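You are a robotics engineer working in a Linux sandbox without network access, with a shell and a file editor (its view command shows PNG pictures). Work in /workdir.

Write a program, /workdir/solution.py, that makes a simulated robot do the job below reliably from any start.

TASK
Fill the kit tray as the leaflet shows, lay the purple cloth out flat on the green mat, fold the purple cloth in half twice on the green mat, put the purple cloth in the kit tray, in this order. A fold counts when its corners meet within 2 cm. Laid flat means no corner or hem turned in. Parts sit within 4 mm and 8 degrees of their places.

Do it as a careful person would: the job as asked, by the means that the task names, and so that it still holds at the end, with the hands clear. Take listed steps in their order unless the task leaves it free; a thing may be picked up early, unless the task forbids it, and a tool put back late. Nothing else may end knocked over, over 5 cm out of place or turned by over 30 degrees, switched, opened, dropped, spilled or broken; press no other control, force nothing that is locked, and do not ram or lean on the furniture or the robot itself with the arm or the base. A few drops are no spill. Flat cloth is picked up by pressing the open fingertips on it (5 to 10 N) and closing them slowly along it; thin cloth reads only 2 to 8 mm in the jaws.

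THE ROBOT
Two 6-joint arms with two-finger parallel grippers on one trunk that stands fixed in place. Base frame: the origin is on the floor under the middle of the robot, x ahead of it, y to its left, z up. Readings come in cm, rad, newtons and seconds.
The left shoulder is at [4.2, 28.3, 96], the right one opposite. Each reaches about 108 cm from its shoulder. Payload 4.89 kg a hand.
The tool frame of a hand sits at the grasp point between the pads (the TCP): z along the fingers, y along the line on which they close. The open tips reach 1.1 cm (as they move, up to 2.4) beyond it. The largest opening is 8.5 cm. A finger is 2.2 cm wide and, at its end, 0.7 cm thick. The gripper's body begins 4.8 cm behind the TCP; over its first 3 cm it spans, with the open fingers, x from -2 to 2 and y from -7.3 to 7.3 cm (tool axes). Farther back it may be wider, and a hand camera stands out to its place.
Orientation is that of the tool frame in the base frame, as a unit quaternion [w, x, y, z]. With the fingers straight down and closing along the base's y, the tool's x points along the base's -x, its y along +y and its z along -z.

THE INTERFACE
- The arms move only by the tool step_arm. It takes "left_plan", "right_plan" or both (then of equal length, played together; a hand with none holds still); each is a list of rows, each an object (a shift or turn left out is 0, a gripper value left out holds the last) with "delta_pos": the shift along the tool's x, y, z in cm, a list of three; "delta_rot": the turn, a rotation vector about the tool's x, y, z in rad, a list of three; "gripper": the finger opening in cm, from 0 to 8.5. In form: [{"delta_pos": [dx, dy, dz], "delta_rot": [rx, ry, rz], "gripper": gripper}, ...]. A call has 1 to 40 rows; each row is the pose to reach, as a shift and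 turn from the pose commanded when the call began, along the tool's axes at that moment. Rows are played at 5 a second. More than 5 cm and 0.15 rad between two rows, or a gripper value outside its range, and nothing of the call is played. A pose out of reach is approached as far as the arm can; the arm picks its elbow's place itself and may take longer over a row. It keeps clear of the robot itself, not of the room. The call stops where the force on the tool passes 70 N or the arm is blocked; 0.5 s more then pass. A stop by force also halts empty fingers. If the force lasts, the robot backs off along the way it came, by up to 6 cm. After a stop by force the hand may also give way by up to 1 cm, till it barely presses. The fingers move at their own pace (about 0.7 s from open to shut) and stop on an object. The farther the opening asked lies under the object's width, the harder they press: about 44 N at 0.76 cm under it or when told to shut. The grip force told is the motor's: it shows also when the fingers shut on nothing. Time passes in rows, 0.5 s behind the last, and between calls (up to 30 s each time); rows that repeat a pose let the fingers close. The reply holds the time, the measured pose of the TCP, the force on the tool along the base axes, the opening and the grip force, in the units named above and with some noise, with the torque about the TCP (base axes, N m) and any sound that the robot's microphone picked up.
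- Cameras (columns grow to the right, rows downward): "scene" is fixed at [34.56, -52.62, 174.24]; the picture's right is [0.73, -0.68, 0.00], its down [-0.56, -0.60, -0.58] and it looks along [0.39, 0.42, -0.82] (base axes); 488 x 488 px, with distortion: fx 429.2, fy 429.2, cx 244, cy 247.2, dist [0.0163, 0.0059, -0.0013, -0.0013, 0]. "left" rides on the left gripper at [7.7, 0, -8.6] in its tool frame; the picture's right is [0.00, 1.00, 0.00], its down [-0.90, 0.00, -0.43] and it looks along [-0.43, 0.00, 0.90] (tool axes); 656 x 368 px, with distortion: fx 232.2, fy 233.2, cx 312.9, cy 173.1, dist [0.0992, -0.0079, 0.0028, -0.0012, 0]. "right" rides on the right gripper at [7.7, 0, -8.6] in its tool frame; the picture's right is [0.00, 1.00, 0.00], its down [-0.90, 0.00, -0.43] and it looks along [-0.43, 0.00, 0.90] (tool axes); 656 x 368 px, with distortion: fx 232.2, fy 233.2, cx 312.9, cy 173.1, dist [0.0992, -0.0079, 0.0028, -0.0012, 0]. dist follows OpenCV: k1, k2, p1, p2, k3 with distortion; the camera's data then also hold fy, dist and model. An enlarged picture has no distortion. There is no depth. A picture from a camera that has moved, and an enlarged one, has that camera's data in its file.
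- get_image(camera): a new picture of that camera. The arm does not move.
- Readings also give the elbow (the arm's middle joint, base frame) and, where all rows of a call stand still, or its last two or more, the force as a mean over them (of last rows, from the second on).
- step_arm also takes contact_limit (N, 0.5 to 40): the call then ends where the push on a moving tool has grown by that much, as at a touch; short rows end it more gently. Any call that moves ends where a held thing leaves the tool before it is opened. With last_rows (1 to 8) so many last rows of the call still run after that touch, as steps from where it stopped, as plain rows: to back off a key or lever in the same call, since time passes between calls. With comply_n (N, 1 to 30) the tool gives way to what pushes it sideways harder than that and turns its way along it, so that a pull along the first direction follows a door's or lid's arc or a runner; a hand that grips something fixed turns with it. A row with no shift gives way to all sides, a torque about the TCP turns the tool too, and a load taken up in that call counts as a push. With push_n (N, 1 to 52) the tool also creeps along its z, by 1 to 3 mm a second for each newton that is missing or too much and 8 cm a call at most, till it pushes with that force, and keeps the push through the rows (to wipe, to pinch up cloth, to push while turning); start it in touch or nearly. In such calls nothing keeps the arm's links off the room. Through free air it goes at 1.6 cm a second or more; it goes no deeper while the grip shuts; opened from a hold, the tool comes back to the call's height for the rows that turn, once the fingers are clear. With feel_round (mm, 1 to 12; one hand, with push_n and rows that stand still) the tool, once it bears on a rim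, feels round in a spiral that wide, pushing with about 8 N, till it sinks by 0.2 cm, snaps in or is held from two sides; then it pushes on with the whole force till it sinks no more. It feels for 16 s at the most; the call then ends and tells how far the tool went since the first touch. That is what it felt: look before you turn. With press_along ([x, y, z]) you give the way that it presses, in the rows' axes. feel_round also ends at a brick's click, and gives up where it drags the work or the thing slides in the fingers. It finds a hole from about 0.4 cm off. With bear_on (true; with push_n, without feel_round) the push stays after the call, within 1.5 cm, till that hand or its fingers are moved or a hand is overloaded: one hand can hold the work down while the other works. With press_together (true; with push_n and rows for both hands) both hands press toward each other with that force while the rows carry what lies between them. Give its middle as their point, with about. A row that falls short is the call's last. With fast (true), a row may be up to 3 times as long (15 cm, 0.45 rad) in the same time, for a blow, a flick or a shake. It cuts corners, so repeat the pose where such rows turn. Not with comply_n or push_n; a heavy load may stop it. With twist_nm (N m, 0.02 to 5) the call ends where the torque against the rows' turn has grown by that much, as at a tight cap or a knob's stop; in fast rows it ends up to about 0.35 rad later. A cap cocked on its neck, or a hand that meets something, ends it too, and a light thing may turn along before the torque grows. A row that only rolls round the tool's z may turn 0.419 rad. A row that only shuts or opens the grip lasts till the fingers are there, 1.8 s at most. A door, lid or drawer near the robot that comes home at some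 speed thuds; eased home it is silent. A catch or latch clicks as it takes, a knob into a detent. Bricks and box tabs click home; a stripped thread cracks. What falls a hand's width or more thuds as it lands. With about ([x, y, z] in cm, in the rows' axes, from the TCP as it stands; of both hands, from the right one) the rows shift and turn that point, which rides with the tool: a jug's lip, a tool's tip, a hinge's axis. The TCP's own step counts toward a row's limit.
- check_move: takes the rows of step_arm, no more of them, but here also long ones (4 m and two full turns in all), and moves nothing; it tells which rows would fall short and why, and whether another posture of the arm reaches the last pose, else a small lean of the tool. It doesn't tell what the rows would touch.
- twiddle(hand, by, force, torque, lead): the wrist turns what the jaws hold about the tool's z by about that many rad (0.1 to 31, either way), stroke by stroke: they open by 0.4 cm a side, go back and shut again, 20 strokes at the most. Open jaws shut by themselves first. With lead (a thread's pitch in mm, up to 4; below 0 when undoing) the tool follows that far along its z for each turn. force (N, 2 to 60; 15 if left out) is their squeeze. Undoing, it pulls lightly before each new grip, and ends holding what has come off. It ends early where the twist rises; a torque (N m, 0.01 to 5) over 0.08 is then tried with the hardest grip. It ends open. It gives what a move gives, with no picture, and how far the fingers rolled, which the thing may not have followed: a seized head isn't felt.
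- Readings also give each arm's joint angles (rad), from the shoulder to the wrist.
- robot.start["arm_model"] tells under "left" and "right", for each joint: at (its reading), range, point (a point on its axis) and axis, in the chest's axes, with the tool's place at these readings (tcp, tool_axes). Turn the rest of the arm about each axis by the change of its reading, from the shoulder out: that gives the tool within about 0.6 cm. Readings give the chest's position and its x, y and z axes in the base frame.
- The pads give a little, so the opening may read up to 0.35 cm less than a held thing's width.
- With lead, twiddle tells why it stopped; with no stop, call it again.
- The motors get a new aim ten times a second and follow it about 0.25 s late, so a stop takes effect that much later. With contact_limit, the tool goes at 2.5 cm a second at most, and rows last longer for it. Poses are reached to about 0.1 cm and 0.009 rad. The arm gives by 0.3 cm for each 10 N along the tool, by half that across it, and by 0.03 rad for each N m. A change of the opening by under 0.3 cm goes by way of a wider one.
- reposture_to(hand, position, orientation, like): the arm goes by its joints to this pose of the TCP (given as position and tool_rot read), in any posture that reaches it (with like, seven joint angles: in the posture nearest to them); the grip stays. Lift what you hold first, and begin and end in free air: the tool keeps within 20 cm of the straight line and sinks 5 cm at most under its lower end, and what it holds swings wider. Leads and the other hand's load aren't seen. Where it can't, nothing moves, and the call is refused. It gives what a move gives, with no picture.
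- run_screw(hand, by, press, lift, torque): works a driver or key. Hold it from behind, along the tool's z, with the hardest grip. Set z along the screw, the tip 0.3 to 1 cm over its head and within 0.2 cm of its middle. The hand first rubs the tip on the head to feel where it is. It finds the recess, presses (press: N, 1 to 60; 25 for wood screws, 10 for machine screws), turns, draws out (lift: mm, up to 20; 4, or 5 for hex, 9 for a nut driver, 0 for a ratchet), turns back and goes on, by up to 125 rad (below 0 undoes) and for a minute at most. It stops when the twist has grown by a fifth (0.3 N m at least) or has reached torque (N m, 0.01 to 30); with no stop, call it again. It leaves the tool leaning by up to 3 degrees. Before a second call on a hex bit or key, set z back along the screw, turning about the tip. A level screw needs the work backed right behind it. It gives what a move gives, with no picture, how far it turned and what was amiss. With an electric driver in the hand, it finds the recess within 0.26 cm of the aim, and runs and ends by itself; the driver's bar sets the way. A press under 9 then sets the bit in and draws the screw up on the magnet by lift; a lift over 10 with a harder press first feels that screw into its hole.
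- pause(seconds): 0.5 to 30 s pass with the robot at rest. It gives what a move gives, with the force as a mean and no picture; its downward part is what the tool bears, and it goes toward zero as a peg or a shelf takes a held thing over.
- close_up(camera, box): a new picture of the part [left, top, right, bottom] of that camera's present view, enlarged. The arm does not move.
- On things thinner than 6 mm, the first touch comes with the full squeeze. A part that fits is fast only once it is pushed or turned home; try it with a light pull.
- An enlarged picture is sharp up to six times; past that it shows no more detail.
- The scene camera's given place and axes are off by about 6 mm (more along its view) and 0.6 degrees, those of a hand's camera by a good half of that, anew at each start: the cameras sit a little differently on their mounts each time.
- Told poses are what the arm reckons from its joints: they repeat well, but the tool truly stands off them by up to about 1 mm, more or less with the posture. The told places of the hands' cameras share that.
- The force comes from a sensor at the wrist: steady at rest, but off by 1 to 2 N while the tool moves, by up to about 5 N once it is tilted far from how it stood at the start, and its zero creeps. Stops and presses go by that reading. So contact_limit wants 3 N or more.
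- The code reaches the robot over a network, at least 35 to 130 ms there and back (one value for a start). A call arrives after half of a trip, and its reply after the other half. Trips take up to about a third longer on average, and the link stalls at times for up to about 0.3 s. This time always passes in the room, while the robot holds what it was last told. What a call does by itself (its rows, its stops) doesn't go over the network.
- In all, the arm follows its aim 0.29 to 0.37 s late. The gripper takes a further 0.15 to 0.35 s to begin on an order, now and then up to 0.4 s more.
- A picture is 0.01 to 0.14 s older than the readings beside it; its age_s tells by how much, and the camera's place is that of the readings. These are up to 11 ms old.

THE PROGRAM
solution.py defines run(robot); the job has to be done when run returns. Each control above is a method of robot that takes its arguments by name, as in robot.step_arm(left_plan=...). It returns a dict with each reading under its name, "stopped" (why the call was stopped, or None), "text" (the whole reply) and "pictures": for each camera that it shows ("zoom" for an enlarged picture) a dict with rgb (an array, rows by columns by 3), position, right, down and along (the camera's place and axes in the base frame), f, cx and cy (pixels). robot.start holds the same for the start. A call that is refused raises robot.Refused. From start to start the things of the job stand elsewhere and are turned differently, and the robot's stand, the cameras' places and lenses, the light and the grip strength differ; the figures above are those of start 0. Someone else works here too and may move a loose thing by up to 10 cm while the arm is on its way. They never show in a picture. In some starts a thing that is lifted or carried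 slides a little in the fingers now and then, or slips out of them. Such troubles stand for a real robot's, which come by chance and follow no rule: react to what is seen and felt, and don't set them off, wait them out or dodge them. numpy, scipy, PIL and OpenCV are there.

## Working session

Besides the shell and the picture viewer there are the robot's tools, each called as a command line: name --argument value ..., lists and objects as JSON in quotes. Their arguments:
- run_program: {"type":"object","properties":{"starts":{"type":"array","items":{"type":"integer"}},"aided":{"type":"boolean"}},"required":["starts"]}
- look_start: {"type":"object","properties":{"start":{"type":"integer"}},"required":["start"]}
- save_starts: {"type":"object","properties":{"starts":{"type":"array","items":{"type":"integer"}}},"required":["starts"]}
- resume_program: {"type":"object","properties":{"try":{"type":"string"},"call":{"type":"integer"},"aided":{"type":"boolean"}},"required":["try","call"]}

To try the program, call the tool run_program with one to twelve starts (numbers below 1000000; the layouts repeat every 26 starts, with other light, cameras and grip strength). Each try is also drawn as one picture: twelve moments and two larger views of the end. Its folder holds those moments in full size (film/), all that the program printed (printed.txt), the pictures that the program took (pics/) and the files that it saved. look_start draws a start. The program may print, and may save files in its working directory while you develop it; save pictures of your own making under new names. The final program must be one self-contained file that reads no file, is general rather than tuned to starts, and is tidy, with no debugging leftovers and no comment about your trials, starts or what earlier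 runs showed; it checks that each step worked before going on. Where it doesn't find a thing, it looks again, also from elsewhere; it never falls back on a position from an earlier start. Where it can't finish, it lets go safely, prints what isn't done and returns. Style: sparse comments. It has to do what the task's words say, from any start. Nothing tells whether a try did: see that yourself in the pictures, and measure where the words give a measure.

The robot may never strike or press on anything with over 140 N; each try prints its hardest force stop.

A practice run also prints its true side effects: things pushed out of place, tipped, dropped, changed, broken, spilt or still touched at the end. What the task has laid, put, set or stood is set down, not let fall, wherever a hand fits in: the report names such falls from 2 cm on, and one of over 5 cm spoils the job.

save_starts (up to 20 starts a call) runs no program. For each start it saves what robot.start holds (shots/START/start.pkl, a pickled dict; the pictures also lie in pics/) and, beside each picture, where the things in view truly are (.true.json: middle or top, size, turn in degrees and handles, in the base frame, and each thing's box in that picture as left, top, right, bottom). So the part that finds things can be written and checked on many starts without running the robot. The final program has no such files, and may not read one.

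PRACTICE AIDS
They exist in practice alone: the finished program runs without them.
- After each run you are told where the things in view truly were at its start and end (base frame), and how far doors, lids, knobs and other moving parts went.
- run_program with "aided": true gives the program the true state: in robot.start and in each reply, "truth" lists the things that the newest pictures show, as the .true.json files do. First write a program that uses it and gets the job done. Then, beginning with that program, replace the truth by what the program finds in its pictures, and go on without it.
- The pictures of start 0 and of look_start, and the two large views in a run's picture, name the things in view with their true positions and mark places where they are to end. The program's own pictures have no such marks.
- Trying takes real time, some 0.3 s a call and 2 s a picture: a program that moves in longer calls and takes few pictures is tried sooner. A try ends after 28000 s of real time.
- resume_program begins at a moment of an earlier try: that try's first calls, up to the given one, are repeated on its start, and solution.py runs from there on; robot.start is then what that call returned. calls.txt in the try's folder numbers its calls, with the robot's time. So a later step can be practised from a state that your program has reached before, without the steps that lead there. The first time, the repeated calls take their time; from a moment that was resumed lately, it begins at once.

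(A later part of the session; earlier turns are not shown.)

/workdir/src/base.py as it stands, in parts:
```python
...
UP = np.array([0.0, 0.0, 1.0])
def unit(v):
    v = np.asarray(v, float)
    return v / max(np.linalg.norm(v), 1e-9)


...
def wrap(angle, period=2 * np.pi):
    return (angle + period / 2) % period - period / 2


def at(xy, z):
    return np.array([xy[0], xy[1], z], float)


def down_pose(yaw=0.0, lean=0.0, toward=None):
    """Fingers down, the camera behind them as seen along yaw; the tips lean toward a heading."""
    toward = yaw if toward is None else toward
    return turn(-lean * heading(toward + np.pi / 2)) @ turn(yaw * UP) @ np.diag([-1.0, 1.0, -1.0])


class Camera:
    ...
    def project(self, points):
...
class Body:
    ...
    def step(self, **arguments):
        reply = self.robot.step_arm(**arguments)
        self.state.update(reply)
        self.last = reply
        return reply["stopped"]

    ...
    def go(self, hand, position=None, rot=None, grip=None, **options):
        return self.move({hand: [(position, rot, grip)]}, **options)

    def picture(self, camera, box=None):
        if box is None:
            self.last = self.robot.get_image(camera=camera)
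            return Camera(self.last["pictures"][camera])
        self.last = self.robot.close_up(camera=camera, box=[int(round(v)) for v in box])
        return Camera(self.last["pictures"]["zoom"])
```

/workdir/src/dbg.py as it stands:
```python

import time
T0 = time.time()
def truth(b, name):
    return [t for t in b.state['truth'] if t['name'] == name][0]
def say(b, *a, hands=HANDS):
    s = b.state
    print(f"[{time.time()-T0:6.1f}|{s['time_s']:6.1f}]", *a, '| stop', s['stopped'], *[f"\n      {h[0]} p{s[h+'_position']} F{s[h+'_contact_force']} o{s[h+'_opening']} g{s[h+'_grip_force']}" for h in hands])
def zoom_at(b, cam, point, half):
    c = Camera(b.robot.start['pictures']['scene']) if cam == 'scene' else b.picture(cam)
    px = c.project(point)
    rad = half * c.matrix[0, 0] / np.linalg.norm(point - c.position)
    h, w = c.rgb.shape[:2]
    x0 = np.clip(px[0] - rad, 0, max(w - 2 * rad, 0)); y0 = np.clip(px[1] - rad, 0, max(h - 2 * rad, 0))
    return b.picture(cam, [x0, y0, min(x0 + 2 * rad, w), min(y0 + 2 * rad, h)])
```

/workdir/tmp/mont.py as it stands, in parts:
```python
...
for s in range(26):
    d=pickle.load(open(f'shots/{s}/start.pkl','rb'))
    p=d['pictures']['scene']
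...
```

run_program --starts '[0]' --aided true

```text
start 0: the program ran to its end; ended at 24 s after 19 calls; force stops 0; side effects: none; picture: runs/005_start0/film.png
truly, at the start (base frame, cm): kit tray middle [83.1, -19.6, 75.7], turned -91.0 degrees; foam block middle [73.5, -35.4, 76.1], turned 2.0 degrees; blue spray bottle middle [75.7, -44.5, 78.8], turned -178.0 degrees; green refill bottle middle [88.0, -56.2, 78.1], turned -105.0 degrees; yellow swab tube middle [83.8, -49.5, 77.6], turned -94.0 degrees; red lens brush middle [93.0, -35.1, 77.9], turned -154.0 degrees; purple cloth middle [89.0, 36.3, 76.1], its own corners [[81.7, 40.1, 74.2], [86.6, 35.3, 74.1], [83.1, 32.3, 75.7], [95.0, 47.4, 74.1]], 24% lying open; green mat top [81.5, 11.5, 74.2], turned -90.0 degrees; kit tray top [80.1, -19.5, 74.3], turned -91.0 degrees
truly, at the end (base frame, cm): kit tray middle [83.1, -19.6, 75.7], turned -91.0 degrees; foam block middle [73.5, -35.4, 76.1], turned 2.0 degrees; green refill bottle middle [88.0, -56.2, 78.1], turned -105.0 degrees; red lens brush middle [93.0, -35.1, 77.9], turned -154.0 degrees; purple cloth middle [89.2, 36.2, 76.1], its own corners [[81.7, 40.0, 74.2], [86.6, 35.3, 74.1], [83.1, 32.4, 75.8], [96.1, 46.8, 74.1]], 25% lying open; green mat top [81.5, 11.5, 74.2], turned -90.0 degrees
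g31.8 
      r p[59.99, -29.99, 105.0] F[0.2, -0.2, -0.6] o8.51 g0.0
time_s: 12.0
left_position: [94.09, 45.64, 76.6]
left_tool_rot: [0.066, -0.508, 0.858, -0.039]
left_contact_force: [-0.2, 0.4, 1.5]
left_mean force: [-1.86, 0.38, 5.74]
left_torque: [-0.04, -0.01, -0.02]
left_opening: 0.0
left_grip_force: 31.8
left_joint angles: [-0.202, 1.1, 0.0, 0.899, 2.149, 1.539, 0.871]
left_elbow: [43.2, 48.9, 115.3]
right_position: [59.99, -29.99, 105.0]
right_tool_rot: [0.0, 0.001, 1.0, 0.0]
right_contact_force: [0.2, -0.2, -0.6]
right_mean force: [0.16, -0.31, -0.77]
right_torque: [0.04, 0.02, 0.01]
right_opening: 8.51
right_grip_force: 0.0
right_joint angles: [-0.026, 0.129, 0.0, 1.672, 1.801, 1.571, -0.024]
right_elbow: [11.53, -41.4, 138.12]
left joints allow a turn about the tool's z of: [3.84, -2.094]
chest position: [-0.01, -0.01, 95.99]
chest axes: [[1.0, 0.0, 0.0001], [0.0, 1.0, 0.0], [-0.0001, 0.0, 1.0]]
stopped in row 10 (left hand): the held thing left the tool; the commanded pose is now the measured one
[  32.9|  13.8] lifted | stop None 
      l p[94.09, 45.67, 86.54] F[0.7, 0.1, -0.9] o0.0 g35.3 
      r p[60.01, -29.98, 104.99] F[-0.1, -0.1, -0.5] o8.51 g0.1
{'name': 'purple cloth', 'centre': [89.2, 36.2, 76.1], 'corners': [[90.6, 26.0, 75.5], [99.9, 41.5, 75.7], [82.5, 42.9, 75.7], [83.1, 32.4, 75.8]], 'top_z': 80.1, 'own_corners': [[81.7, 40.0, 74.2], [86.6, 35.3, 74.1], [83.1, 32.4, 75.8], [96.1, 46.8, 74.1]], 'lies_open': 0.25}
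[  37.7|  17.6] hang | stop None 
      l p[80.01, 25.02, 122.02] F[0.6, -0.3, -0.7] o0.0 g35.5 
      r p[60.0, -29.99, 104.99] F[0.1, -0.1, -0.6] o8.51 g0.1
[  41.8|  20.4] still | stop None 
      l p[80.02, 25.04, 122.02] F[0.4, -0.4, -0.6] o0.0 g36.2 
      r p[59.99, -29.99, 105.0] F[-0.1, -0.5, -0.4] o8.51 g0.1
{'name': 'purple cloth', 'centre': [89.2, 36.2, 76.1], 'corners': [[90.6, 26.0, 75.5], [99.9, 41.5, 75.7], [82.5, 42.9, 75.7], [83.1, 32.4, 75.8]], 'top_z': 80.1, 'own_corners': [[81.7, 40.0, 74.2], [86.6, 35.3, 74.1], [83.1, 32.4, 75.8], [96.1, 46.8, 74.1]], 'lies_open': 0.25}
[  45.1|  23.9] view | stop None 
      l p[80.01, 25.04, 122.03] F[0.1, -0.1, -0.4] o0.0 g34.9 
      r p[72.0, -14.95, 105.0] F[-0.7, 1.3, -3.9] o8.51 g0.0
{'name': 'purple cloth', 'centre': [89.2, 36.2, 76.1], 'corners': [[90.6, 26.0, 75.5], [99.9, 41.5, 75.7], [82.5, 42.9, 75.7], [83.1, 32.4, 75.8]], 'top_z': 80.1, 'own_corners': [[81.7, 40.0, 74.2], [86.6, 35.3, 74.1], [83.1, 32.4, 75.8], [96.1, 46.8, 74.1]], 'lies_open': 0.25}
```

```bash
cd /workdir; d=$(ls -d runs/* | tail -1); cat $d/printed.txt | cut -c1-400; ls $d/pics | grep png
```

```text
{'name': 'purple cloth', 'centre': [89.0, 36.3, 76.1], 'corners': [[90.6, 26.1, 75.6], [98.9, 41.9, 75.5], [82.6, 42.8, 75.8], [83.1, 32.3, 75.7]], 'top_z': 80.2, 'own_corners': [[81.7, 40.1, 74.2], [86.6, 35.3, 74.1], [83.1, 32.3, 75.7], [95.0, 47.4, 74.1]], 'lies_open': 0.24}
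[   4.2|   4.2] above | stop None 
      l p[94.02, 45.64, 90.02] F[-0.2, 0.1, -0.4] o4.05 g0.1 
      r p[59.99, -29.99, 105.0] F[0.4, 0.1, -0.3] o8.51 g0.1
[   7.2|   5.8] near | stop None 
      l p[94.06, 45.67, 78.04] F[0.1, -0.7, 0.6] o4.05 g0.0 
      r p[59.98, -30.0, 105.0] F[0.4, -0.4, -0.1] o8.51 g0.0
[  12.2|   7.4] touch | stop stopped in row 5 (left hand): the force on the tool changed by as much as was asked; the commanded pose now lies on the row's line, as far along as the tool got 
      l p[94.07, 45.67, 76.64] F[0.0, -0.4, 0.9] o4.05 g0.0 
      r p[59.99, -29.99, 105.0] F[0.3, -0.1, -0.5] o8.51 g0.1
time_s: 7.4
left_position: [94.07, 45.67, 76.64]
left_tool_rot: [0.063, -0.509, 0.857, -0.038]
left_contact_force: [0.0, -0.4, 0.9]
left_torque: [0.03, 0.0, 0.01]
left_opening: 4.05
left_grip_force: 0.0
left_joint angles: [-0.202, 1.101, 0.0, 0.894, 2.138, 1.539, 0.873]
left_elbow: [43.19, 49.0, 115.31]
right_position: [59.99, -29.99, 105.0]
right_tool_rot: [0.0, 0.0, 1.0, 0.0]
right_contact_force: [0.3, -0.1, -0.5]
right_torque: [0.03, 0.04, 0.0]
right_opening: 8.51
right_grip_force: 0.1
right_joint angles: [-0.026, 0.129, 0.0, 1.672, 1.801, 1.571, -0.024]
right_elbow: [11.53, -41.4, 138.12]
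left joints allow a turn about the tool's z of: [3.84, -2.094]
chest position: [0.0, -0.01, 95.99]
chest axes: [[1.0, 0.0, 0.0], [0.0, 1.0, 0.0], [0.0, 0.0, 1.0]]
stopped in row 5 (left hand): the force on the tool changed by as much as was asked; the commanded pose now lies on the row's line, as far along as the tool got
[  13.5|   8.7] still | stop None 
      l p[94.07, 45.67, 76.65] F[0.4, -0.1, 0.1] o4.05 g0.1 
      r p[59.99, -29.99, 105.0] F[-0.1, -0.2, -0.6] o8.51 g0.0
[  25.8|  12.0] pinched | stop stopped in row 10 (left hand): the held thing left the tool; the commanded pose is now the measured one 
      l p[94.09, 45.64, 76.6] F[-0.2, 0.4, 1.5] o0.0 g31.8 
      r p[59.99, -29.99, 105.0] F[0.2, -0.2, -0.6] o8.51 g0.0
time_s: 12.0
left_position: [94.09, 45.64, 76.6]
left_tool_rot: [0.066, -0.508, 0.858, -0.039]
left_contact_force: [-0.2, 0.4, 1.5]
left_mean force: [-1.86, 0.38, 5.74]
left_torque: [-0.04, -0.01, -0.02]
left_opening: 0.0
left_grip_force: 31.8
left_joint angles: [-0.202, 1.1, 0.0, 0.899, 2.149, 1.539, 0.871]
left_elbow: [43.2, 48.9, 115.3]
right_position: [59.99, -29.99, 105.0]
right_tool_rot: [0.0, 0.001, 1.0, 0.0]
right_contact_force: [0.2, -0.2, -0.6]
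right_mean force: [0.16, -0.31, -0.77]
right_torque: [0.04, 0.02, 0.01]
right_opening: 8.51
right_grip_force: 0.0
right_joint angles: [-0.026, 0.129, 0.0, 1.672, 1.801, 1.571, -0.024]
right_elbow: [11.53, -41.4, 138.12]
left joints allow a turn about the tool's z of: [3.84, -2.094]
chest position: [-0.01, -0.01, 95.99]
chest axes: [[1.0, 0.0, 0.0001], [0.0, 1.0, 0.0], [-0.0001, 0.0, 1.0]]
stopped in row 10 (left hand): the held thing left the tool; the commanded pose is now the measured one
[  32.9|  13.8] lifted | stop None 
      l p[94.09, 45.67, 86.54] F[0.7, 0.1, -0.9] o0.0 g35.3 
      r p[60.01, -29.98, 104.99] F[-0.1, -0.1, -0.5] o8.51 g0.1
{'name': 'purple cloth', 'centre': [89.2, 36.2, 76.1], 'corners': [[90.6, 26.0, 75.5], [99.9, 41.5, 75.7], [82.5, 42.9, 75.7], [83.1, 32.4, 75.8]], 'top_z': 80.1, 'own_corners': [[81.7, 40.0, 74.2], [86.6, 35.3, 74.1], [83.1, 32.4, 75.8], [96.1, 46.8, 74.1]], 'lies_open': 0.25}
[  37.7|  17.6] hang | stop None 
      l p[80.01, 25.02, 122.02] F[0.6, -0.3, -0.7] o0.0 g35.5 
      r p[60.0, -29.99, 104.99] F[0.1, -0.1, -0.6] o8.51 g0.1
[  41.8|  20.4] still | stop None 
      l p[80.02, 25.04, 122.02] F[0.4, -0.4, -0.6] o0.0 g36.2 
      r p[59.99, -29.99, 105.0] F[-0.1, -0.5, -0.4] o8.51 g0.1
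{'name': 'purple cloth', 'centre': [89.2, 36.2, 76.1], 'corners': [[90.6, 26.0, 75.5], [99.9, 41.5, 75.7], [82.5, 42.9, 75.7], [83.1, 32.4, 75.8]], 'top_z': 80.1, 'own_corners': [[81.7, 40.0, 74.2], [86.6, 35.3, 74.1], [83.1, 32.4, 75.8], [96.1, 46.8, 74.1]], 'lies_open': 0.25}
[  45.1|  23.9] view | stop None 
      l p[80.01, 25.04, 122.03] F[0.1, -0.1, -0.4] o0.0 g34.9 
      r p[72.0, -14.95, 105.0] F[-0.7, 1.3, -3.9] o8.51 g0.0
{'name': 'purple cloth', 'centre': [89.2, 36.2, 76.1], 'corners': [[90.6, 26.0, 75.5], [99.9, 41.5, 75.7], [82.5, 42.9, 75.7], [83.1, 32.4, 75.8]], 'top_z': 80.1, 'own_corners': [[81.7, 40.0, 74.2], [86.6, 35.3, 74.1], [83.1, 32.4, 75.8], [96.1, 46.8, 74.1]], 'lies_open': 0.25}
000_left.png
000_right.png
000_scene.png
003_left.png
006_left.png
009_left.png
012_left.png
013_zoom.png
015_zoom.png
018_left.png
019_scene.png
023_right.png
```

```bash
cd /workdir && cat > tmp/mm.py <<'E'
import sys,cv2,numpy as np,glob,os
# usage: mm.py out cols cellw file...
out,cols,w=sys.argv[1],int(sys.argv[2]),int(sys.argv[3])
ims=[]
for f in sys.argv[4:]:
    im=cv2.imread(f)
    if im is None: continue
    g=float(os.environ.get('G',0.75))
    im=(255*(im/255.)**g).astype(np.uint8)
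    im=cv2.resize(im,(w,int(im.shape[0]*w/im.shape[1])),interpolation=cv2.INTER_AREA)
    cv2.putText(im,os.path.basename(f)[:-4],(3,14),0,0.5,(0,255,255),1)
    ims.append(im)
rows=[]
for i in range(0,len(ims),cols):
    r=ims[i:i+cols]; h=max(x.shape[0] for x in r)
    r=[np.pad(x,((0,h-x.shape[0]),(0,0),(0,0))) for x in r]
    while len(r)<cols: r.append(np.zeros((h,w,3),np.uint8))
    rows.append(np.hstack(r))
cv2.imwrite(out,np.vstack(rows))
E
cd runs/005_start0/pics; python3 /workdir/tmp/mm.py /workdir/tmp/a.png 2 600 003_left.png 006_left.png 009_left.png 012_left.png 013_zoom.png 019_scene.png
```

```text
(no output)
```

View /workdir/tmp/a.png

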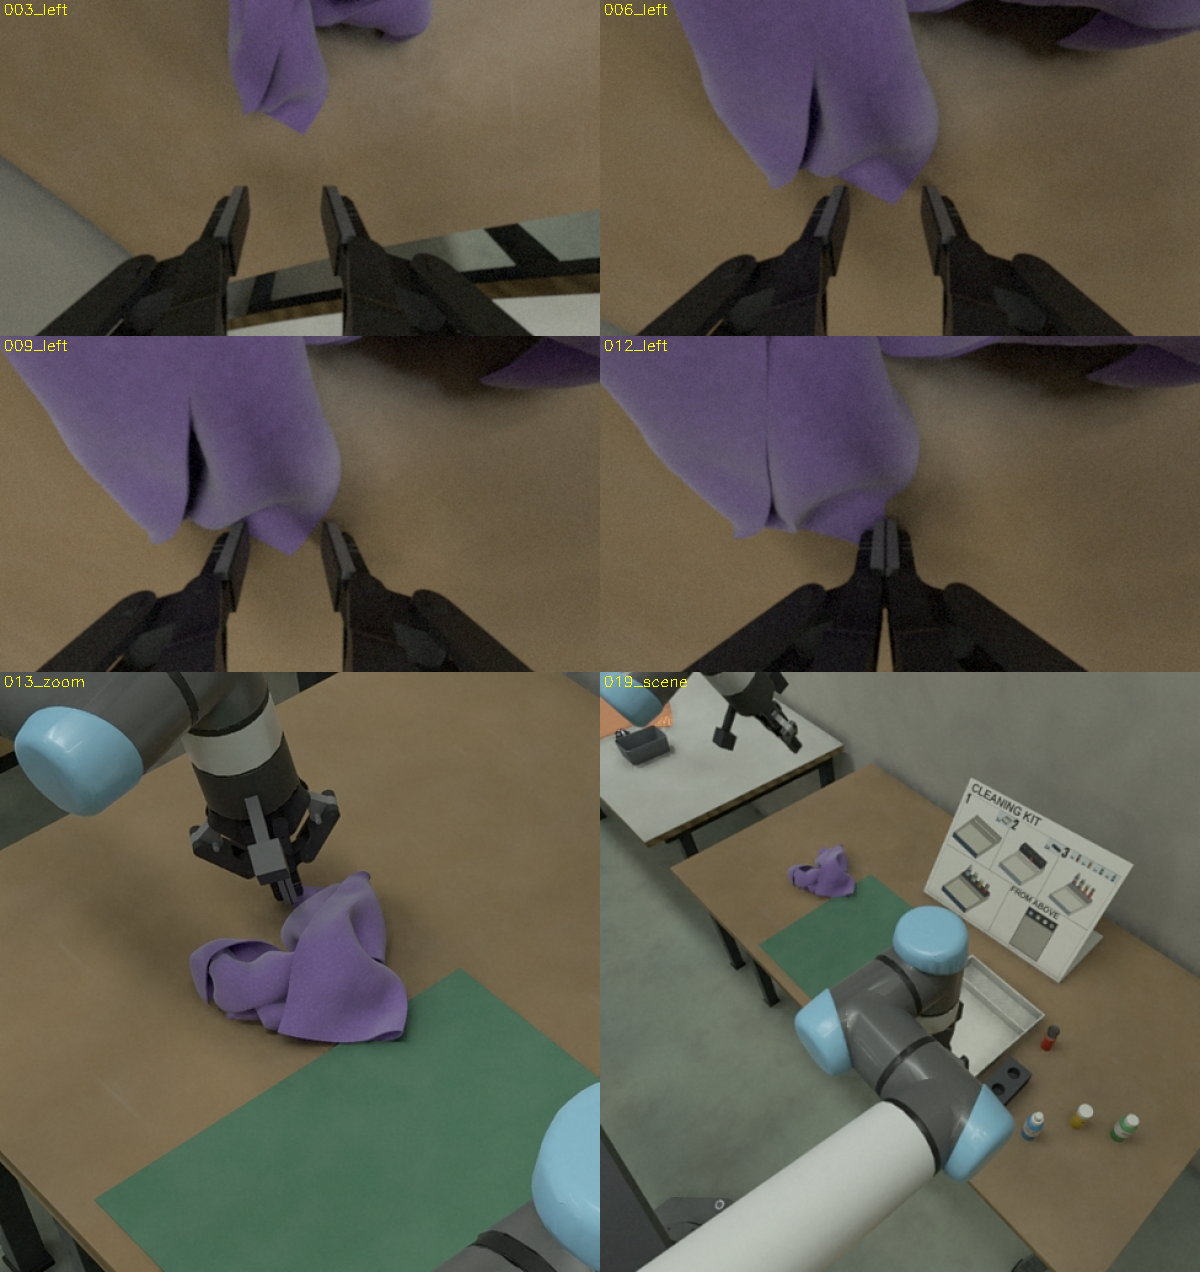

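```bash
cd /workdir/src && cat > exp1.py <<'E'
TIP = 2.35
def pinch(b, hand, xy, R, z=74.0, opening=4.0, push=6):
    tip = at(xy, z)
    p = tip - R[:, 2] * TIP
    b.go(hand, p + 10 * UP, R, opening)
    b.go(hand, p + 1.2 * UP, speed=12)
    b.go(hand, p - 1.0 * UP, speed=2.5, contact_limit=4); say(b, 'touch', hands=[hand])
    b.step(**{hand + '_plan': [{'gripper': float(v)} for v in np.linspace(opening - 0.4, 0, 9)] + [{}] * 2}, push_n=push); say(b, 'pinched', hands=[hand])

def run(robot):
    b = Body(robot)
    c = truth(b, 'purple cloth'); print(c)
    b.go('right', [60, -30, 105])
    corner = np.array(c['own_corners'][3]); mid = np.array(c['centre'])
    d = unit(at(mid - corner, 0))
    yaw = wrap(np.arctan2(d[1], d[0]), np.pi)
    g = corner + 3.0 * d
    R = down_pose(yaw, 0.1, 0)
    pinch(b, 'left', g, R)
    b.picture('left')
    b.go('left', b.p('left') + 10 * UP, speed=10); say(b, 'lifted')
    b.picture('left')
    zoom_at(b, 'scene', mid, 25); print(truth(b, 'purple cloth'))
    b.go('left', [80, 25, 122], down_pose(0, 0.5), speed=15); say(b, 'hang')
    b.picture('left')
    b.picture('scene')
    for i in range(4):
        b.step(left_plan=[{}] * 2); say(b, 'still')
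        print(truth(b, 'purple cloth')['own_corners'])
    b.go('right', [72, -15, 105], down_pose(np.pi / 2, 1.9)); say(b, 'view')
    b.picture('right')
    print(truth(b, 'purple cloth'))
    for a in (0.8, 1.6, -0.8):
        b.go('left', [80, 25, 122], down_pose(a, 0.1), speed=15); say(b, 'hang')
        b.picture('right')
        print(truth(b, 'purple cloth')['own_corners'])
E
cat base.py dbg.py exp1.py > ../solution.py
```

```text
(no output)
```

run_program --starts '[0,2]' --aided true

```text
start 0: the program ran to its end; ended at 38 s after 24 calls; force stops 0; side effects: kit cloth is still touched; picture: runs/006_start0/film.png
truly, at the start (base frame, cm): kit tray middle [83.1, -19.6, 75.7], turned -91.0 degrees; foam block middle [73.5, -35.4, 76.1], turned 2.0 degrees; blue spray bottle middle [75.7, -44.5, 78.8], turned -178.0 degrees; green refill bottle middle [88.0, -56.2, 78.1], turned -105.0 degrees; yellow swab tube middle [83.8, -49.5, 77.6], turned -94.0 degrees; red lens brush middle [93.0, -35.1, 77.9], turned -154.0 degrees; purple cloth middle [89.0, 36.3, 76.1], its own corners [[81.7, 40.1, 74.2], [86.6, 35.3, 74.1], [83.1, 32.3, 75.7], [95.0, 47.4, 74.1]], 24% lying open; green mat top [81.5, 11.5, 74.2], turned -90.0 degrees; kit tray top [80.1, -19.5, 74.3], turned -91.0 degrees
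truly, at the end (base frame, cm): kit tray middle [83.1, -19.6, 75.7], turned -91.0 degrees; foam block middle [73.5, -35.4, 76.1], turned 2.0 degrees; blue spray bottle middle [75.7, -44.5, 78.8], turned -178.0 degrees; green refill bottle middle [88.0, -56.2, 78.1], turned -105.0 degrees; yellow swab tube middle [83.8, -49.5, 77.6], turned -94.0 degrees; red lens brush middle [93.0, -35.1, 77.9], turned -154.0 degrees; purple cloth middle [78.8, 26.3, 102.9], its own corners [[85.3, 23.5, 97.8], [73.1, 29.0, 86.9], [85.2, 21.9, 94.7], [81.6, 23.4, 117.3]], 14% lying open; green mat top [81.5, 11.5, 74.2], turned -90.0 degrees
[84.6, 30.9, 75.2], [93.7, 29.5, 75.5], [93.7, 47.0, 82.0], [81.8, 42.9, 75.5]], 'top_z': 84.9, 'own_corners': [[81.3, 39.9, 74.1], [86.6, 35.3, 74.1], [83.4, 31.8, 75.6], [93.7, 47.0, 82.0]], 'lies_open': 0.22}
[  64.9|  21.0] hang | stop None 
      l p[79.9, 25.1, 122.01] F[0.5, -0.2, -1.0] o0.23 g7.9 
      r p[60.0, -29.99, 104.99] F[0.3, -0.4, -0.7] o8.51 g0.0
[  71.3|  22.3] still | stop None 
      l p[79.9, 25.09, 122.01] F[0.3, -0.6, -1.1] o0.23 g8.6 
      r p[59.99, -29.99, 105.0] F[0.2, 0.2, -0.8] o8.51 g0.1
[[85.4, 25.8, 97.2], [71.7, 23.9, 86.7], [84.7, 19.9, 94.4], [83.8, 24.9, 118.6]]
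[  74.7|  23.4] still | stop None 
      l p[79.89, 25.09, 122.01] F[-0.2, -0.4, -0.6] o0.23 g8.3 
      r p[59.99, -29.99, 105.0] F[0.4, 0.1, -0.5] o8.51 g0.1
[[85.1, 25.8, 97.1], [71.8, 23.4, 86.7], [84.4, 19.9, 94.4], [83.8, 24.9, 118.6]]
[  78.3|  24.5] still | stop None 
      l p[79.89, 25.09, 122.01] F[-0.1, -0.6, -0.7] o0.23 g8.4 
      r p[59.99, -29.99, 105.0] F[0.4, 0.1, -0.8] o8.51 g0.0
[[85.0, 25.0, 97.1], [71.6, 24.7, 86.7], [83.4, 19.4, 94.3], [83.8, 24.9, 118.6]]
[  82.1|  25.6] still | stop None 
      l p[79.89, 25.09, 122.01] F[0.0, -0.6, -0.7] o0.23 g8.5 
      r p[59.99, -29.99, 105.0] F[0.4, 0.1, -0.8] o8.51 g0.1
[[85.1, 25.4, 97.1], [71.8, 23.6, 86.7], [83.3, 19.5, 94.3], [83.8, 24.9, 118.6]]
[  96.2|  29.3] view | stop None 
      l p[79.88, 25.1, 122.03] F[0.7, 0.2, -0.9] o0.23 g7.8 
      r p[69.38, -18.14, 104.97] F[-1.4, 2.2, -4.1] o8.51 g0.0
{'name': 'purple cloth', 'centre': [78.7, 24.9, 102.6], 'corners': [[77.4, 17.9, 91.0], [84.1, 21.1, 94.2], [80.4, 32.6, 95.9], [72.0, 23.7, 86.7]], 'top_z': 120.5, 'own_corners': [[85.3, 25.5, 97.2], [72.0, 23.7, 86.7], [83.6, 19.6, 94.4], [83.8, 25.0, 118.7]], 'lies_open': 0.14}
[ 106.5|  31.4] hang | stop None 
      l p[79.99, 24.95, 122.05] F[0.1, -0.1, -0.7] o0.23 g8.3 
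      r p[69.39, -18.19, 104.95] F[-1.3, 1.9, -4.2] o8.51 g0.1
[[81.6, 29.5, 97.8], [76.3, 16.8, 87.2], [86.2, 27.3, 95.3], [81.3, 26.9, 117.5]]
[ 115.3|  33.4] hang | stop None 
      l p[79.87, 25.11, 121.87] F[0.6, -0.2, -0.2] o0.23 g8.3 
      r p[69.42, -18.21, 104.96] F[-0.8, 2.1, -4.7] o8.51 g0.0
[[75.7, 28.8, 97.6], [83.4, 18.2, 86.8], [76.2, 30.7, 94.7], [79.3, 27.4, 117.2]]
[ 134.5|  37.8] hang | stop None 
      l p[80.01, 25.01, 121.89] F[0.8, -0.6, -0.8] o0.23 g8.5 
      r p[69.43, -18.19, 104.96] F[-1.6, 2.1, -4.8] o8.51 g0.1
[[85.4, 23.6, 97.8], [73.1, 28.9, 86.8], [85.3, 22.1, 94.7], [81.6, 23.4, 117.3]]

start 2: the program ran to its end; ended at 40 s after 24 calls; force stops 0; side effects: kit cloth is still touched; picture: runs/006_start2/film.png
truly, at the start (base frame, cm): kit tray middle [82.8, -11.1, 75.9], turned 114.0 degrees; foam block middle [89.3, -39.9, 76.1], turned -180.0 degrees; blue spray bottle middle [64.7, -46.7, 78.8], turned -10.0 degrees; green refill bottle middle [84.7, -47.3, 78.1], turned 45.0 degrees; yellow swab tube middle [72.6, -38.9, 77.6], turned 111.0 degrees; red lens brush middle [71.8, -51.4, 77.9], turned 143.0 degrees; purple cloth middle [85.3, 40.8, 76.1], its own corners [[79.4, 48.3, 74.1], [83.7, 41.5, 74.1], [80.3, 36.9, 74.1], [96.7, 46.6, 74.1]], 28% lying open; green mat top [81.5, 11.5, 74.2], turned -90.0 degrees; kit tray top [85.5, -9.9, 74.5], turned 114.0 degrees
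truly, at the end (base frame, cm): kit tray middle [82.8, -11.1, 75.9], turned 114.0 degrees; foam block middle [89.3, -39.9, 76.1], turned -180.0 degrees; blue spray bottle middle [64.7, -46.7, 78.8], turned -10.0 degrees; green refill bottle middle [84.7, -47.3, 78.1], turned 45.0 degrees; yellow swab tube middle [72.6, -38.9, 77.6], turned 111.0 degrees; red lens brush middle [71.8, -51.4, 77.9], turned 143.0 degrees; purple cloth middle [79.6, 26.6, 102.2], its own corners [[76.2, 23.7, 97.0], [81.4, 30.9, 84.2], [82.3, 23.3, 92.9], [82.4, 22.7, 119.6]], 15% lying open; green mat top [81.5, 11.5, 74.2], turned -90.0 degrees; kit tray top [85.5, -9.9, 74.5], turned 114.0 degrees
75.2], [96.2, 37.0, 76.1], [96.8, 46.3, 83.9], [79.4, 49.4, 74.1]], 'top_z': 85.1, 'own_corners': [[79.4, 48.1, 74.1], [83.7, 41.5, 74.1], [82.7, 35.4, 74.9], [96.8, 46.3, 83.9]], 'lies_open': 0.28}
[  74.0|  23.0] hang | stop None 
      l p[79.97, 25.11, 121.95] F[-0.8, -1.0, 0.0] o0.24 g21.7 
      r p[59.97, -29.96, 105.02] F[-0.3, -0.5, 0.5] o8.52 g0.2
[  80.7|  24.2] still | stop None 
      l p[79.96, 25.09, 121.97] F[-0.8, -0.9, -0.1] o0.24 g21.7 
      r p[59.97, -29.95, 105.02] F[0.1, -0.5, 0.6] o8.52 g0.1
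[[83.6, 22.9, 97.2], [74.8, 24.8, 83.7], [88.4, 28.1, 94.2], [83.9, 25.3, 120.8]]
[  84.6|  25.3] still | stop None 
      l p[79.96, 25.1, 121.97] F[-0.7, -1.1, -0.2] o0.24 g21.8 
      r p[59.97, -29.95, 105.02] F[0.0, -1.0, 0.6] o8.52 g0.1
[[83.5, 23.0, 97.1], [75.1, 25.5, 83.7], [88.6, 28.0, 94.2], [83.9, 25.3, 120.8]]
[  88.4|  26.4] still | stop None 
      l p[79.96, 25.09, 121.97] F[-0.9, -0.8, -0.3] o0.24 g21.8 
      r p[59.97, -29.95, 105.03] F[0.5, -0.5, 0.5] o8.52 g0.0
[[83.6, 23.2, 97.1], [74.3, 25.3, 83.8], [88.6, 28.2, 94.2], [83.9, 25.3, 120.8]]
[  92.0|  27.6] still | stop None 
      l p[79.96, 25.1, 121.97] F[-0.9, -1.0, -0.3] o0.24 g21.6 
      r p[59.97, -29.95, 105.03] F[0.3, -0.9, 0.4] o8.52 g0.1
[[83.5, 23.7, 97.0], [73.9, 25.9, 83.9], [88.9, 28.0, 94.3], [83.9, 25.3, 120.8]]
[ 104.9|  31.3] view | stop None 
      l p[79.95, 25.1, 121.97] F[-1.0, -1.2, -0.1] o0.24 g21.9 
      r p[69.4, -18.18, 104.95] F[3.0, 4.1, -3.3] o8.52 g0.1
{'name': 'purple cloth', 'centre': [79.5, 25.4, 102.1], 'corners': [[78.2, 17.9, 90.3], [88.6, 28.1, 94.2], [80.2, 32.9, 94.6], [73.7, 24.7, 91.7]], 'top_z': 121.5, 'own_corners': [[83.5, 23.3, 97.1], [74.3, 25.7, 83.8], [88.6, 28.1, 94.2], [83.9, 25.3, 120.8]], 'lies_open': 0.16}
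[ 116.3|  33.4] hang | stop None 
      l p[79.95, 24.99, 122.07] F[-0.5, -0.3, -0.4] o0.24 g22.3 
      r p[69.42, -18.22, 104.95] F[3.0, 4.3, -3.5] o8.52 g0.1
[[82.5, 23.1, 97.5], [73.9, 21.7, 84.4], [80.3, 28.7, 92.9], [81.8, 27.6, 119.4]]
[ 125.8|  35.4] hang | stop None 
      l p[79.86, 25.0, 121.83] F[-0.1, -0.3, -0.1] o0.24 g21.8 
      r p[69.43, -18.2, 104.94] F[3.7, 4.2, -4.0] o8.52 g0.1
[[82.1, 26.3, 97.1], [78.4, 18.6, 84.1], [76.3, 28.2, 92.8], [79.6, 28.1, 119.1]]
[ 145.1|  39.8] hang | stop None 
      l p[80.02, 25.1, 122.01] F[-0.1, -0.1, -0.2] o0.24 g21.5 
      r p[69.43, -18.2, 104.94] F[2.8, 4.4, -3.6] o8.52 g0.1
[[76.2, 23.7, 97.0], [81.3, 31.0, 84.2], [82.3, 23.2, 92.9], [82.4, 22.7, 119.6]]
```

```bash
cd /workdir; for d in $(ls -d runs/* | tail -2); do cat $d/printed.txt | grep -v '^      r' | cut -c1-300; ls $d/pics | grep png | xargs; done
```

```text
{'name': 'purple cloth', 'centre': [89.0, 36.3, 76.1], 'corners': [[90.6, 26.1, 75.6], [98.9, 41.9, 75.5], [82.6, 42.8, 75.8], [83.1, 32.3, 75.7]], 'top_z': 80.2, 'own_corners': [[81.7, 40.1, 74.2], [86.6, 35.3, 74.1], [83.1, 32.3, 75.7], [95.0, 47.4, 74.1]], 'lies_open': 0.24}
[  10.9|   7.1] touch | stop stopped in row 4 (left hand): the force on the tool changed by as much as was asked; the commanded pose now lies on the row's line, as far along as the tool got 
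      l p[93.33, 44.72, 76.62] F[0.3, -0.1, 1.5] o4.05 g0.3
[  40.1|  15.4] pinched | stop None 
      l p[93.42, 44.75, 76.64] F[1.6, 0.1, 6.4] o0.23 g8.1
[  48.2|  17.2] lifted | stop None 
      l p[93.37, 44.78, 86.3] F[0.8, 0.2, -0.6] o0.23 g8.3 
{'name': 'purple cloth', 'centre': [89.0, 37.0, 77.2], 'corners': [[84.6, 30.9, 75.2], [93.7, 29.5, 75.5], [93.7, 47.0, 82.0], [81.8, 42.9, 75.5]], 'top_z': 84.9, 'own_corners': [[81.3, 39.9, 74.1], [86.6, 35.3, 74.1], [83.4, 31.8, 75.6], [93.7, 47.0, 82.0]], 'lies_open': 0.22}
[  64.9|  21.0] hang | stop None 
      l p[79.9, 25.1, 122.01] F[0.5, -0.2, -1.0] o0.23 g7.9 
[  71.3|  22.3] still | stop None 
      l p[79.9, 25.09, 122.01] F[0.3, -0.6, -1.1] o0.23 g8.6 
[[85.4, 25.8, 97.2], [71.7, 23.9, 86.7], [84.7, 19.9, 94.4], [83.8, 24.9, 118.6]]
[  74.7|  23.4] still | stop None 
      l p[79.89, 25.09, 122.01] F[-0.2, -0.4, -0.6] o0.23 g8.3 
[[85.1, 25.8, 97.1], [71.8, 23.4, 86.7], [84.4, 19.9, 94.4], [83.8, 24.9, 118.6]]
[  78.3|  24.5] still | stop None 
      l p[79.89, 25.09, 122.01] F[-0.1, -0.6, -0.7] o0.23 g8.4 
[[85.0, 25.0, 97.1], [71.6, 24.7, 86.7], [83.4, 19.4, 94.3], [83.8, 24.9, 118.6]]
[  82.1|  25.6] still | stop None 
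      l p[79.89, 25.09, 122.01] F[0.0, -0.6, -0.7] o0.23 g8.5 
[[85.1, 25.4, 97.1], [71.8, 23.6, 86.7], [83.3, 19.5, 94.3], [83.8, 24.9, 118.6]]
[  96.2|  29.3] view | stop None 
      l p[79.88, 25.1, 122.03] F[0.7, 0.2, -0.9] o0.23 g7.8 
{'name': 'purple cloth', 'centre': [78.7, 24.9, 102.6], 'corners': [[77.4, 17.9, 91.0], [84.1, 21.1, 94.2], [80.4, 32.6, 95.9], [72.0, 23.7, 86.7]], 'top_z': 120.5, 'own_corners': [[85.3, 25.5, 97.2], [72.0, 23.7, 86.7], [83.6, 19.6, 94.4], [83.8, 25.0, 118.7]], 'lies_open': 0.14}
[ 106.5|  31.4] hang | stop None 
      l p[79.99, 24.95, 122.05] F[0.1, -0.1, -0.7] o0.23 g8.3 
[[81.6, 29.5, 97.8], [76.3, 16.8, 87.2], [86.2, 27.3, 95.3], [81.3, 26.9, 117.5]]
[ 115.3|  33.4] hang | stop None 
      l p[79.87, 25.11, 121.87] F[0.6, -0.2, -0.2] o0.23 g8.3 
[[75.7, 28.8, 97.6], [83.4, 18.2, 86.8], [76.2, 30.7, 94.7], [79.3, 27.4, 117.2]]
[ 134.5|  37.8] hang | stop None 
      l p[80.01, 25.01, 121.89] F[0.8, -0.6, -0.8] o0.23 g8.5 
[[85.4, 23.6, 97.8], [73.1, 28.9, 86.8], [85.3, 22.1, 94.7], [81.6, 23.4, 117.3]]
000_left.png 000_right.png 000_scene.png 008_left.png 010_left.png 011_zoom.png 014_left.png 015_scene.png 022_right.png 024_right.png 026_right.png 029_right.png
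{'name': 'purple cloth', 'centre': [85.3, 40.8, 76.1], 'corners': [[80.3, 31.2, 75.1], [96.9, 36.7, 75.4], [96.7, 46.6, 74.1], [79.6, 49.6, 74.6]], 'top_z': 80.3, 'own_corners': [[79.4, 48.3, 74.1], [83.7, 41.5, 74.1], [80.3, 36.9, 74.1], [96.7, 46.6, 74.1]], 'lies_open': 0.28}
[  11.5|   7.9] touch | stop stopped in row 5 (left hand): the force on the tool changed by as much as was asked; the commanded pose now lies on the row's line, as far along as the tool got 
      l p[93.77, 45.25, 76.46] F[-0.4, -0.5, 1.3] o4.08 g0.1
[  48.5|  17.4] pinched | stop None 
      l p[93.87, 45.24, 76.59] F[-1.0, -0.1, 6.2] o0.41 g2.8
[  56.9|  19.2] lifted | stop None 
      l p[93.84, 45.22, 86.26] F[-0.1, -0.2, -0.2] o0.24 g21.8 
{'name': 'purple cloth', 'centre': [86.0, 41.4, 77.0], 'corners': [[83.6, 29.9, 75.2], [96.2, 37.0, 76.1], [96.8, 46.3, 83.9], [79.4, 49.4, 74.1]], 'top_z': 85.1, 'own_corners': [[79.4, 48.1, 74.1], [83.7, 41.5, 74.1], [82.7, 35.4, 74.9], [96.8, 46.3, 83.9]], 'lies_open': 0.28}
[  74.0|  23.0] hang | stop None 
      l p[79.97, 25.11, 121.95] F[-0.8, -1.0, 0.0] o0.24 g21.7 
[  80.7|  24.2] still | stop None 
      l p[79.96, 25.09, 121.97] F[-0.8, -0.9, -0.1] o0.24 g21.7 
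[[83.6, 22.9, 97.2], [74.8, 24.8, 83.7], [88.4, 28.1, 94.2], [83.9, 25.3, 120.8]]
[  84.6|  25.3] still | stop None 
      l p[79.96, 25.1, 121.97] F[-0.7, -1.1, -0.2] o0.24 g21.8 
[[83.5, 23.0, 97.1], [75.1, 25.5, 83.7], [88.6, 28.0, 94.2], [83.9, 25.3, 120.8]]
[  88.4|  26.4] still | stop None 
      l p[79.96, 25.09, 121.97] F[-0.9, -0.8, -0.3] o0.24 g21.8 
[[83.6, 23.2, 97.1], [74.3, 25.3, 83.8], [88.6, 28.2, 94.2], [83.9, 25.3, 120.8]]
[  92.0|  27.6] still | stop None 
      l p[79.96, 25.1, 121.97] F[-0.9, -1.0, -0.3] o0.24 g21.6 
[[83.5, 23.7, 97.0], [73.9, 25.9, 83.9], [88.9, 28.0, 94.3], [83.9, 25.3, 120.8]]
[ 104.9|  31.3] view | stop None 
      l p[79.95, 25.1, 121.97] F[-1.0, -1.2, -0.1] o0.24 g21.9 
{'name': 'purple cloth', 'centre': [79.5, 25.4, 102.1], 'corners': [[78.2, 17.9, 90.3], [88.6, 28.1, 94.2], [80.2, 32.9, 94.6], [73.7, 24.7, 91.7]], 'top_z': 121.5, 'own_corners': [[83.5, 23.3, 97.1], [74.3, 25.7, 83.8], [88.6, 28.1, 94.2], [83.9, 25.3, 120.8]], 'lies_open': 0.16}
[ 116.3|  33.4] hang | stop None 
      l p[79.95, 24.99, 122.07] F[-0.5, -0.3, -0.4] o0.24 g22.3 
[[82.5, 23.1, 97.5], [73.9, 21.7, 84.4], [80.3, 28.7, 92.9], [81.8, 27.6, 119.4]]
[ 125.8|  35.4] hang | stop None 
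      l p[79.86, 25.0, 121.83] F[-0.1, -0.3, -0.1] o0.24 g21.8 
[[82.1, 26.3, 97.1], [78.4, 18.6, 84.1], [76.3, 28.2, 92.8], [79.6, 28.1, 119.1]]
[ 145.1|  39.8] hang | stop None 
      l p[80.02, 25.1, 122.01] F[-0.1, -0.1, -0.2] o0.24 g21.5 
[[76.2, 23.7, 97.0], [81.3, 31.0, 84.2], [82.3, 23.2, 92.9], [82.4, 22.7, 119.6]]
000_left.png 000_right.png 000_scene.png 008_left.png 010_left.png 011_zoom.png 014_left.png 015_scene.png 022_right.png 024_right.png 026_right.png 029_right.png
```

```bash
cd /workdir/runs; python3 /workdir/tmp/mm.py /workdir/tmp/a.png 3 500 006_start0/pics/{008_left,010_left,014_left,022_right,024_right,026_right}.png 006_start2/pics/{008_left,010_left,014_left,022_right,024_right,026_right}.png 006_start2/pics/{011_zoom,015_scene}.png 006_start0/pics/015_scene.png
```

```text
(no output)
```

View /workdir/tmp/a.png

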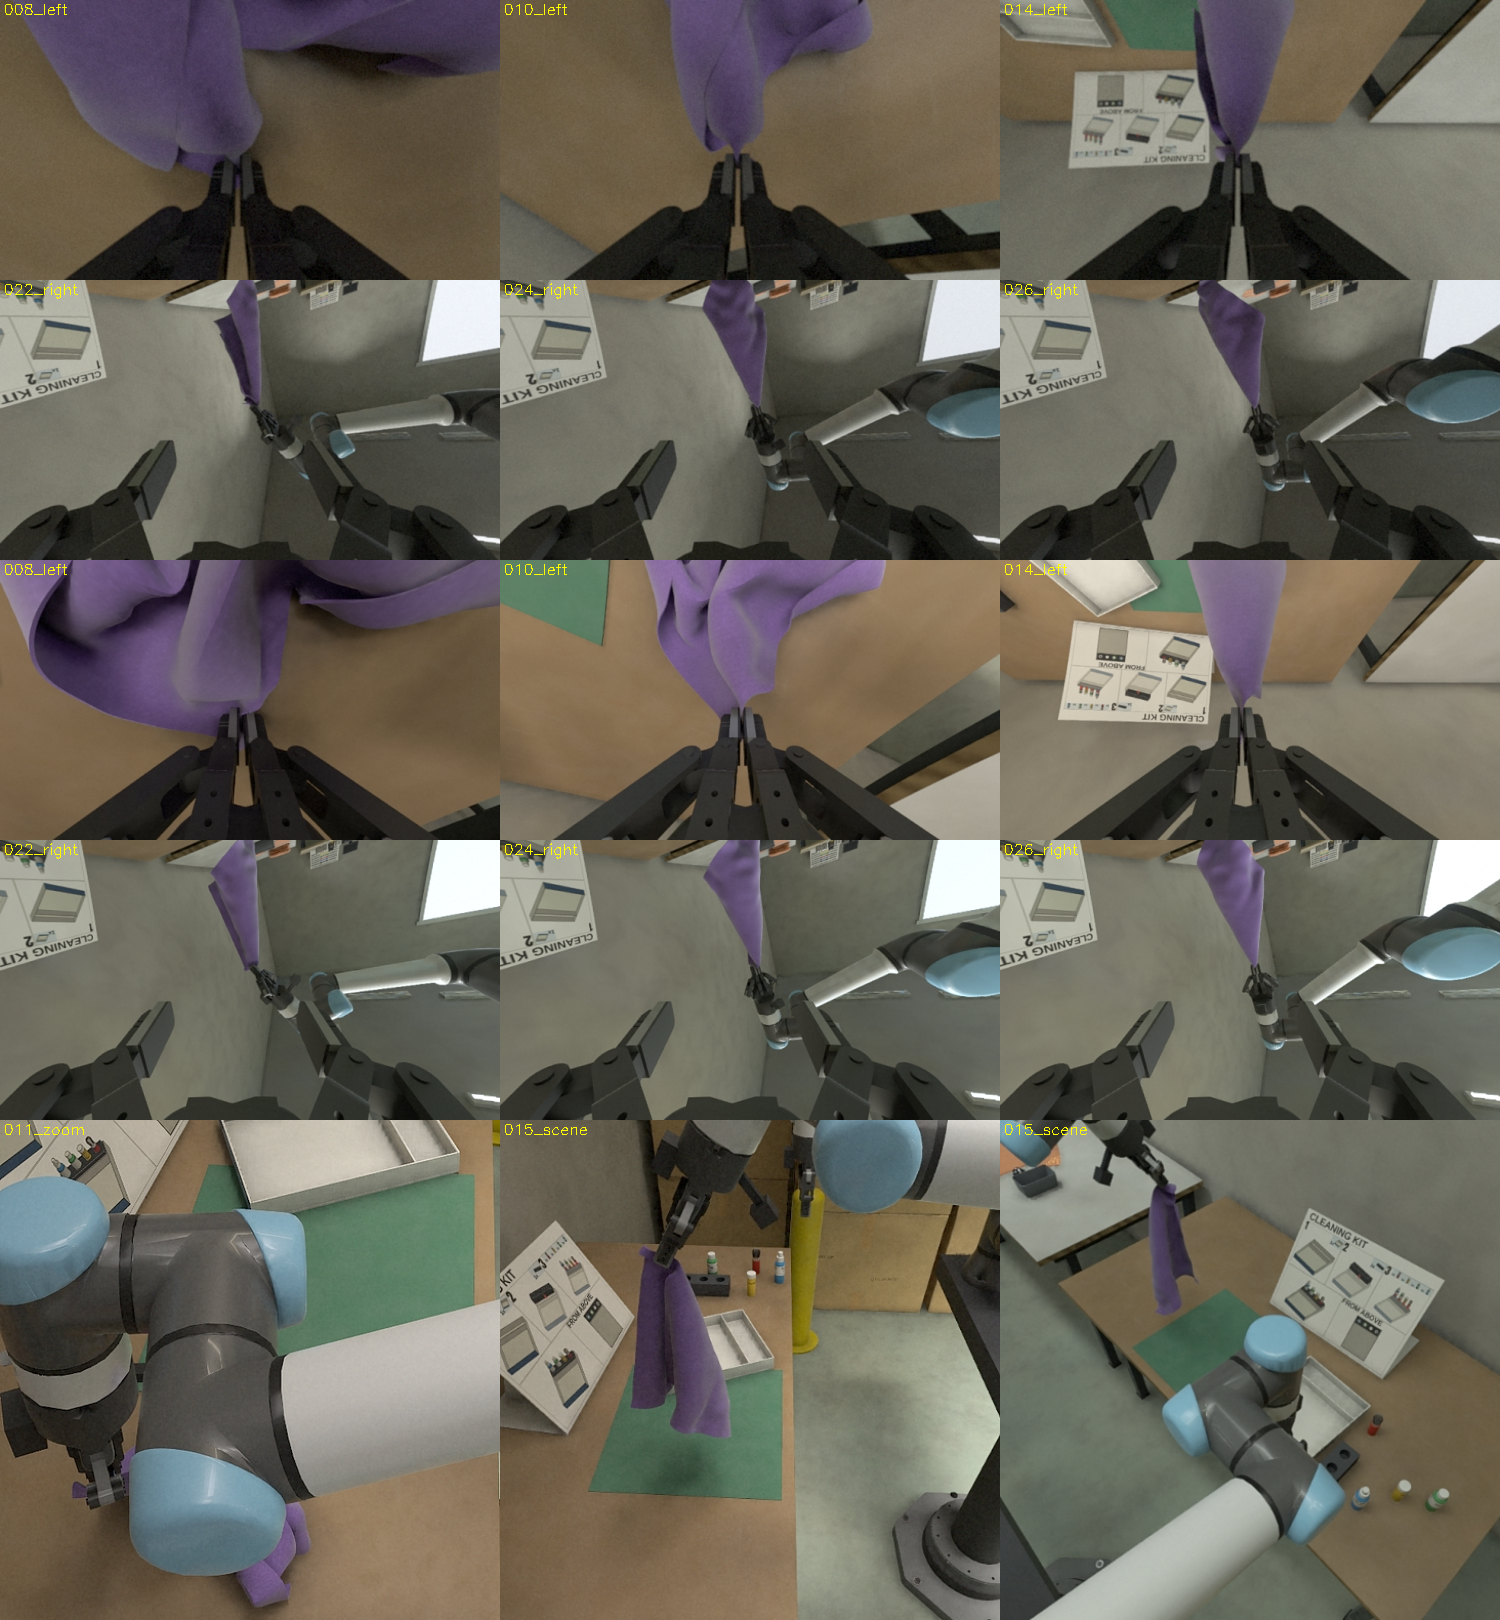

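```bash
cd /workdir && cat > tmp/ortho.py <<'E'
import sys,pickle,json; sys.path.insert(0,'/workdir/src')
from base import *
ims=[]
for s in [0,3,8,9,12,13,17,19,21,24,25,16]:
    d=pickle.load(open(f'shots/{s}/start.pkl','rb'))
    c=Camera(d['pictures']['scene'])
    xs=np.arange(145,50,-0.3); ys=np.arange(75,-100,-0.3)
    P=np.stack([*np.meshgrid(xs,ys,indexing='ij'),np.full((len(xs),len(ys)),74.)],-1)
    px=c.project(P).astype(np.float32)
    im=cv2.remap(c.rgb[:,:,::-1].copy(),px[...,0],px[...,1],cv2.INTER_LINEAR)
    im=(255*(im/255.)**0.7).astype(np.uint8)
    for x in range(60,145,20):
        r=int((145-x)/0.3); im[r,::3]=255; cv2.putText(im,str(x),(0,r),0,0.35,(0,255,255))
    for y in range(-80,75,20):
        r=int((75-y)/0.3); im[::3,r]=255; cv2.putText(im,str(y),(r,10),0,0.35,(0,255,255))
    cv2.putText(im,str(s),(540,300),0,0.8,(0,255,255),2)
    ims.append(im)
cv2.imwrite('tmp/a.png',np.vstack([np.hstack(ims[i:i+3]) for i in range(0,12,3)]))
E
python3 tmp/ortho.py
```

```text
(no output)
```

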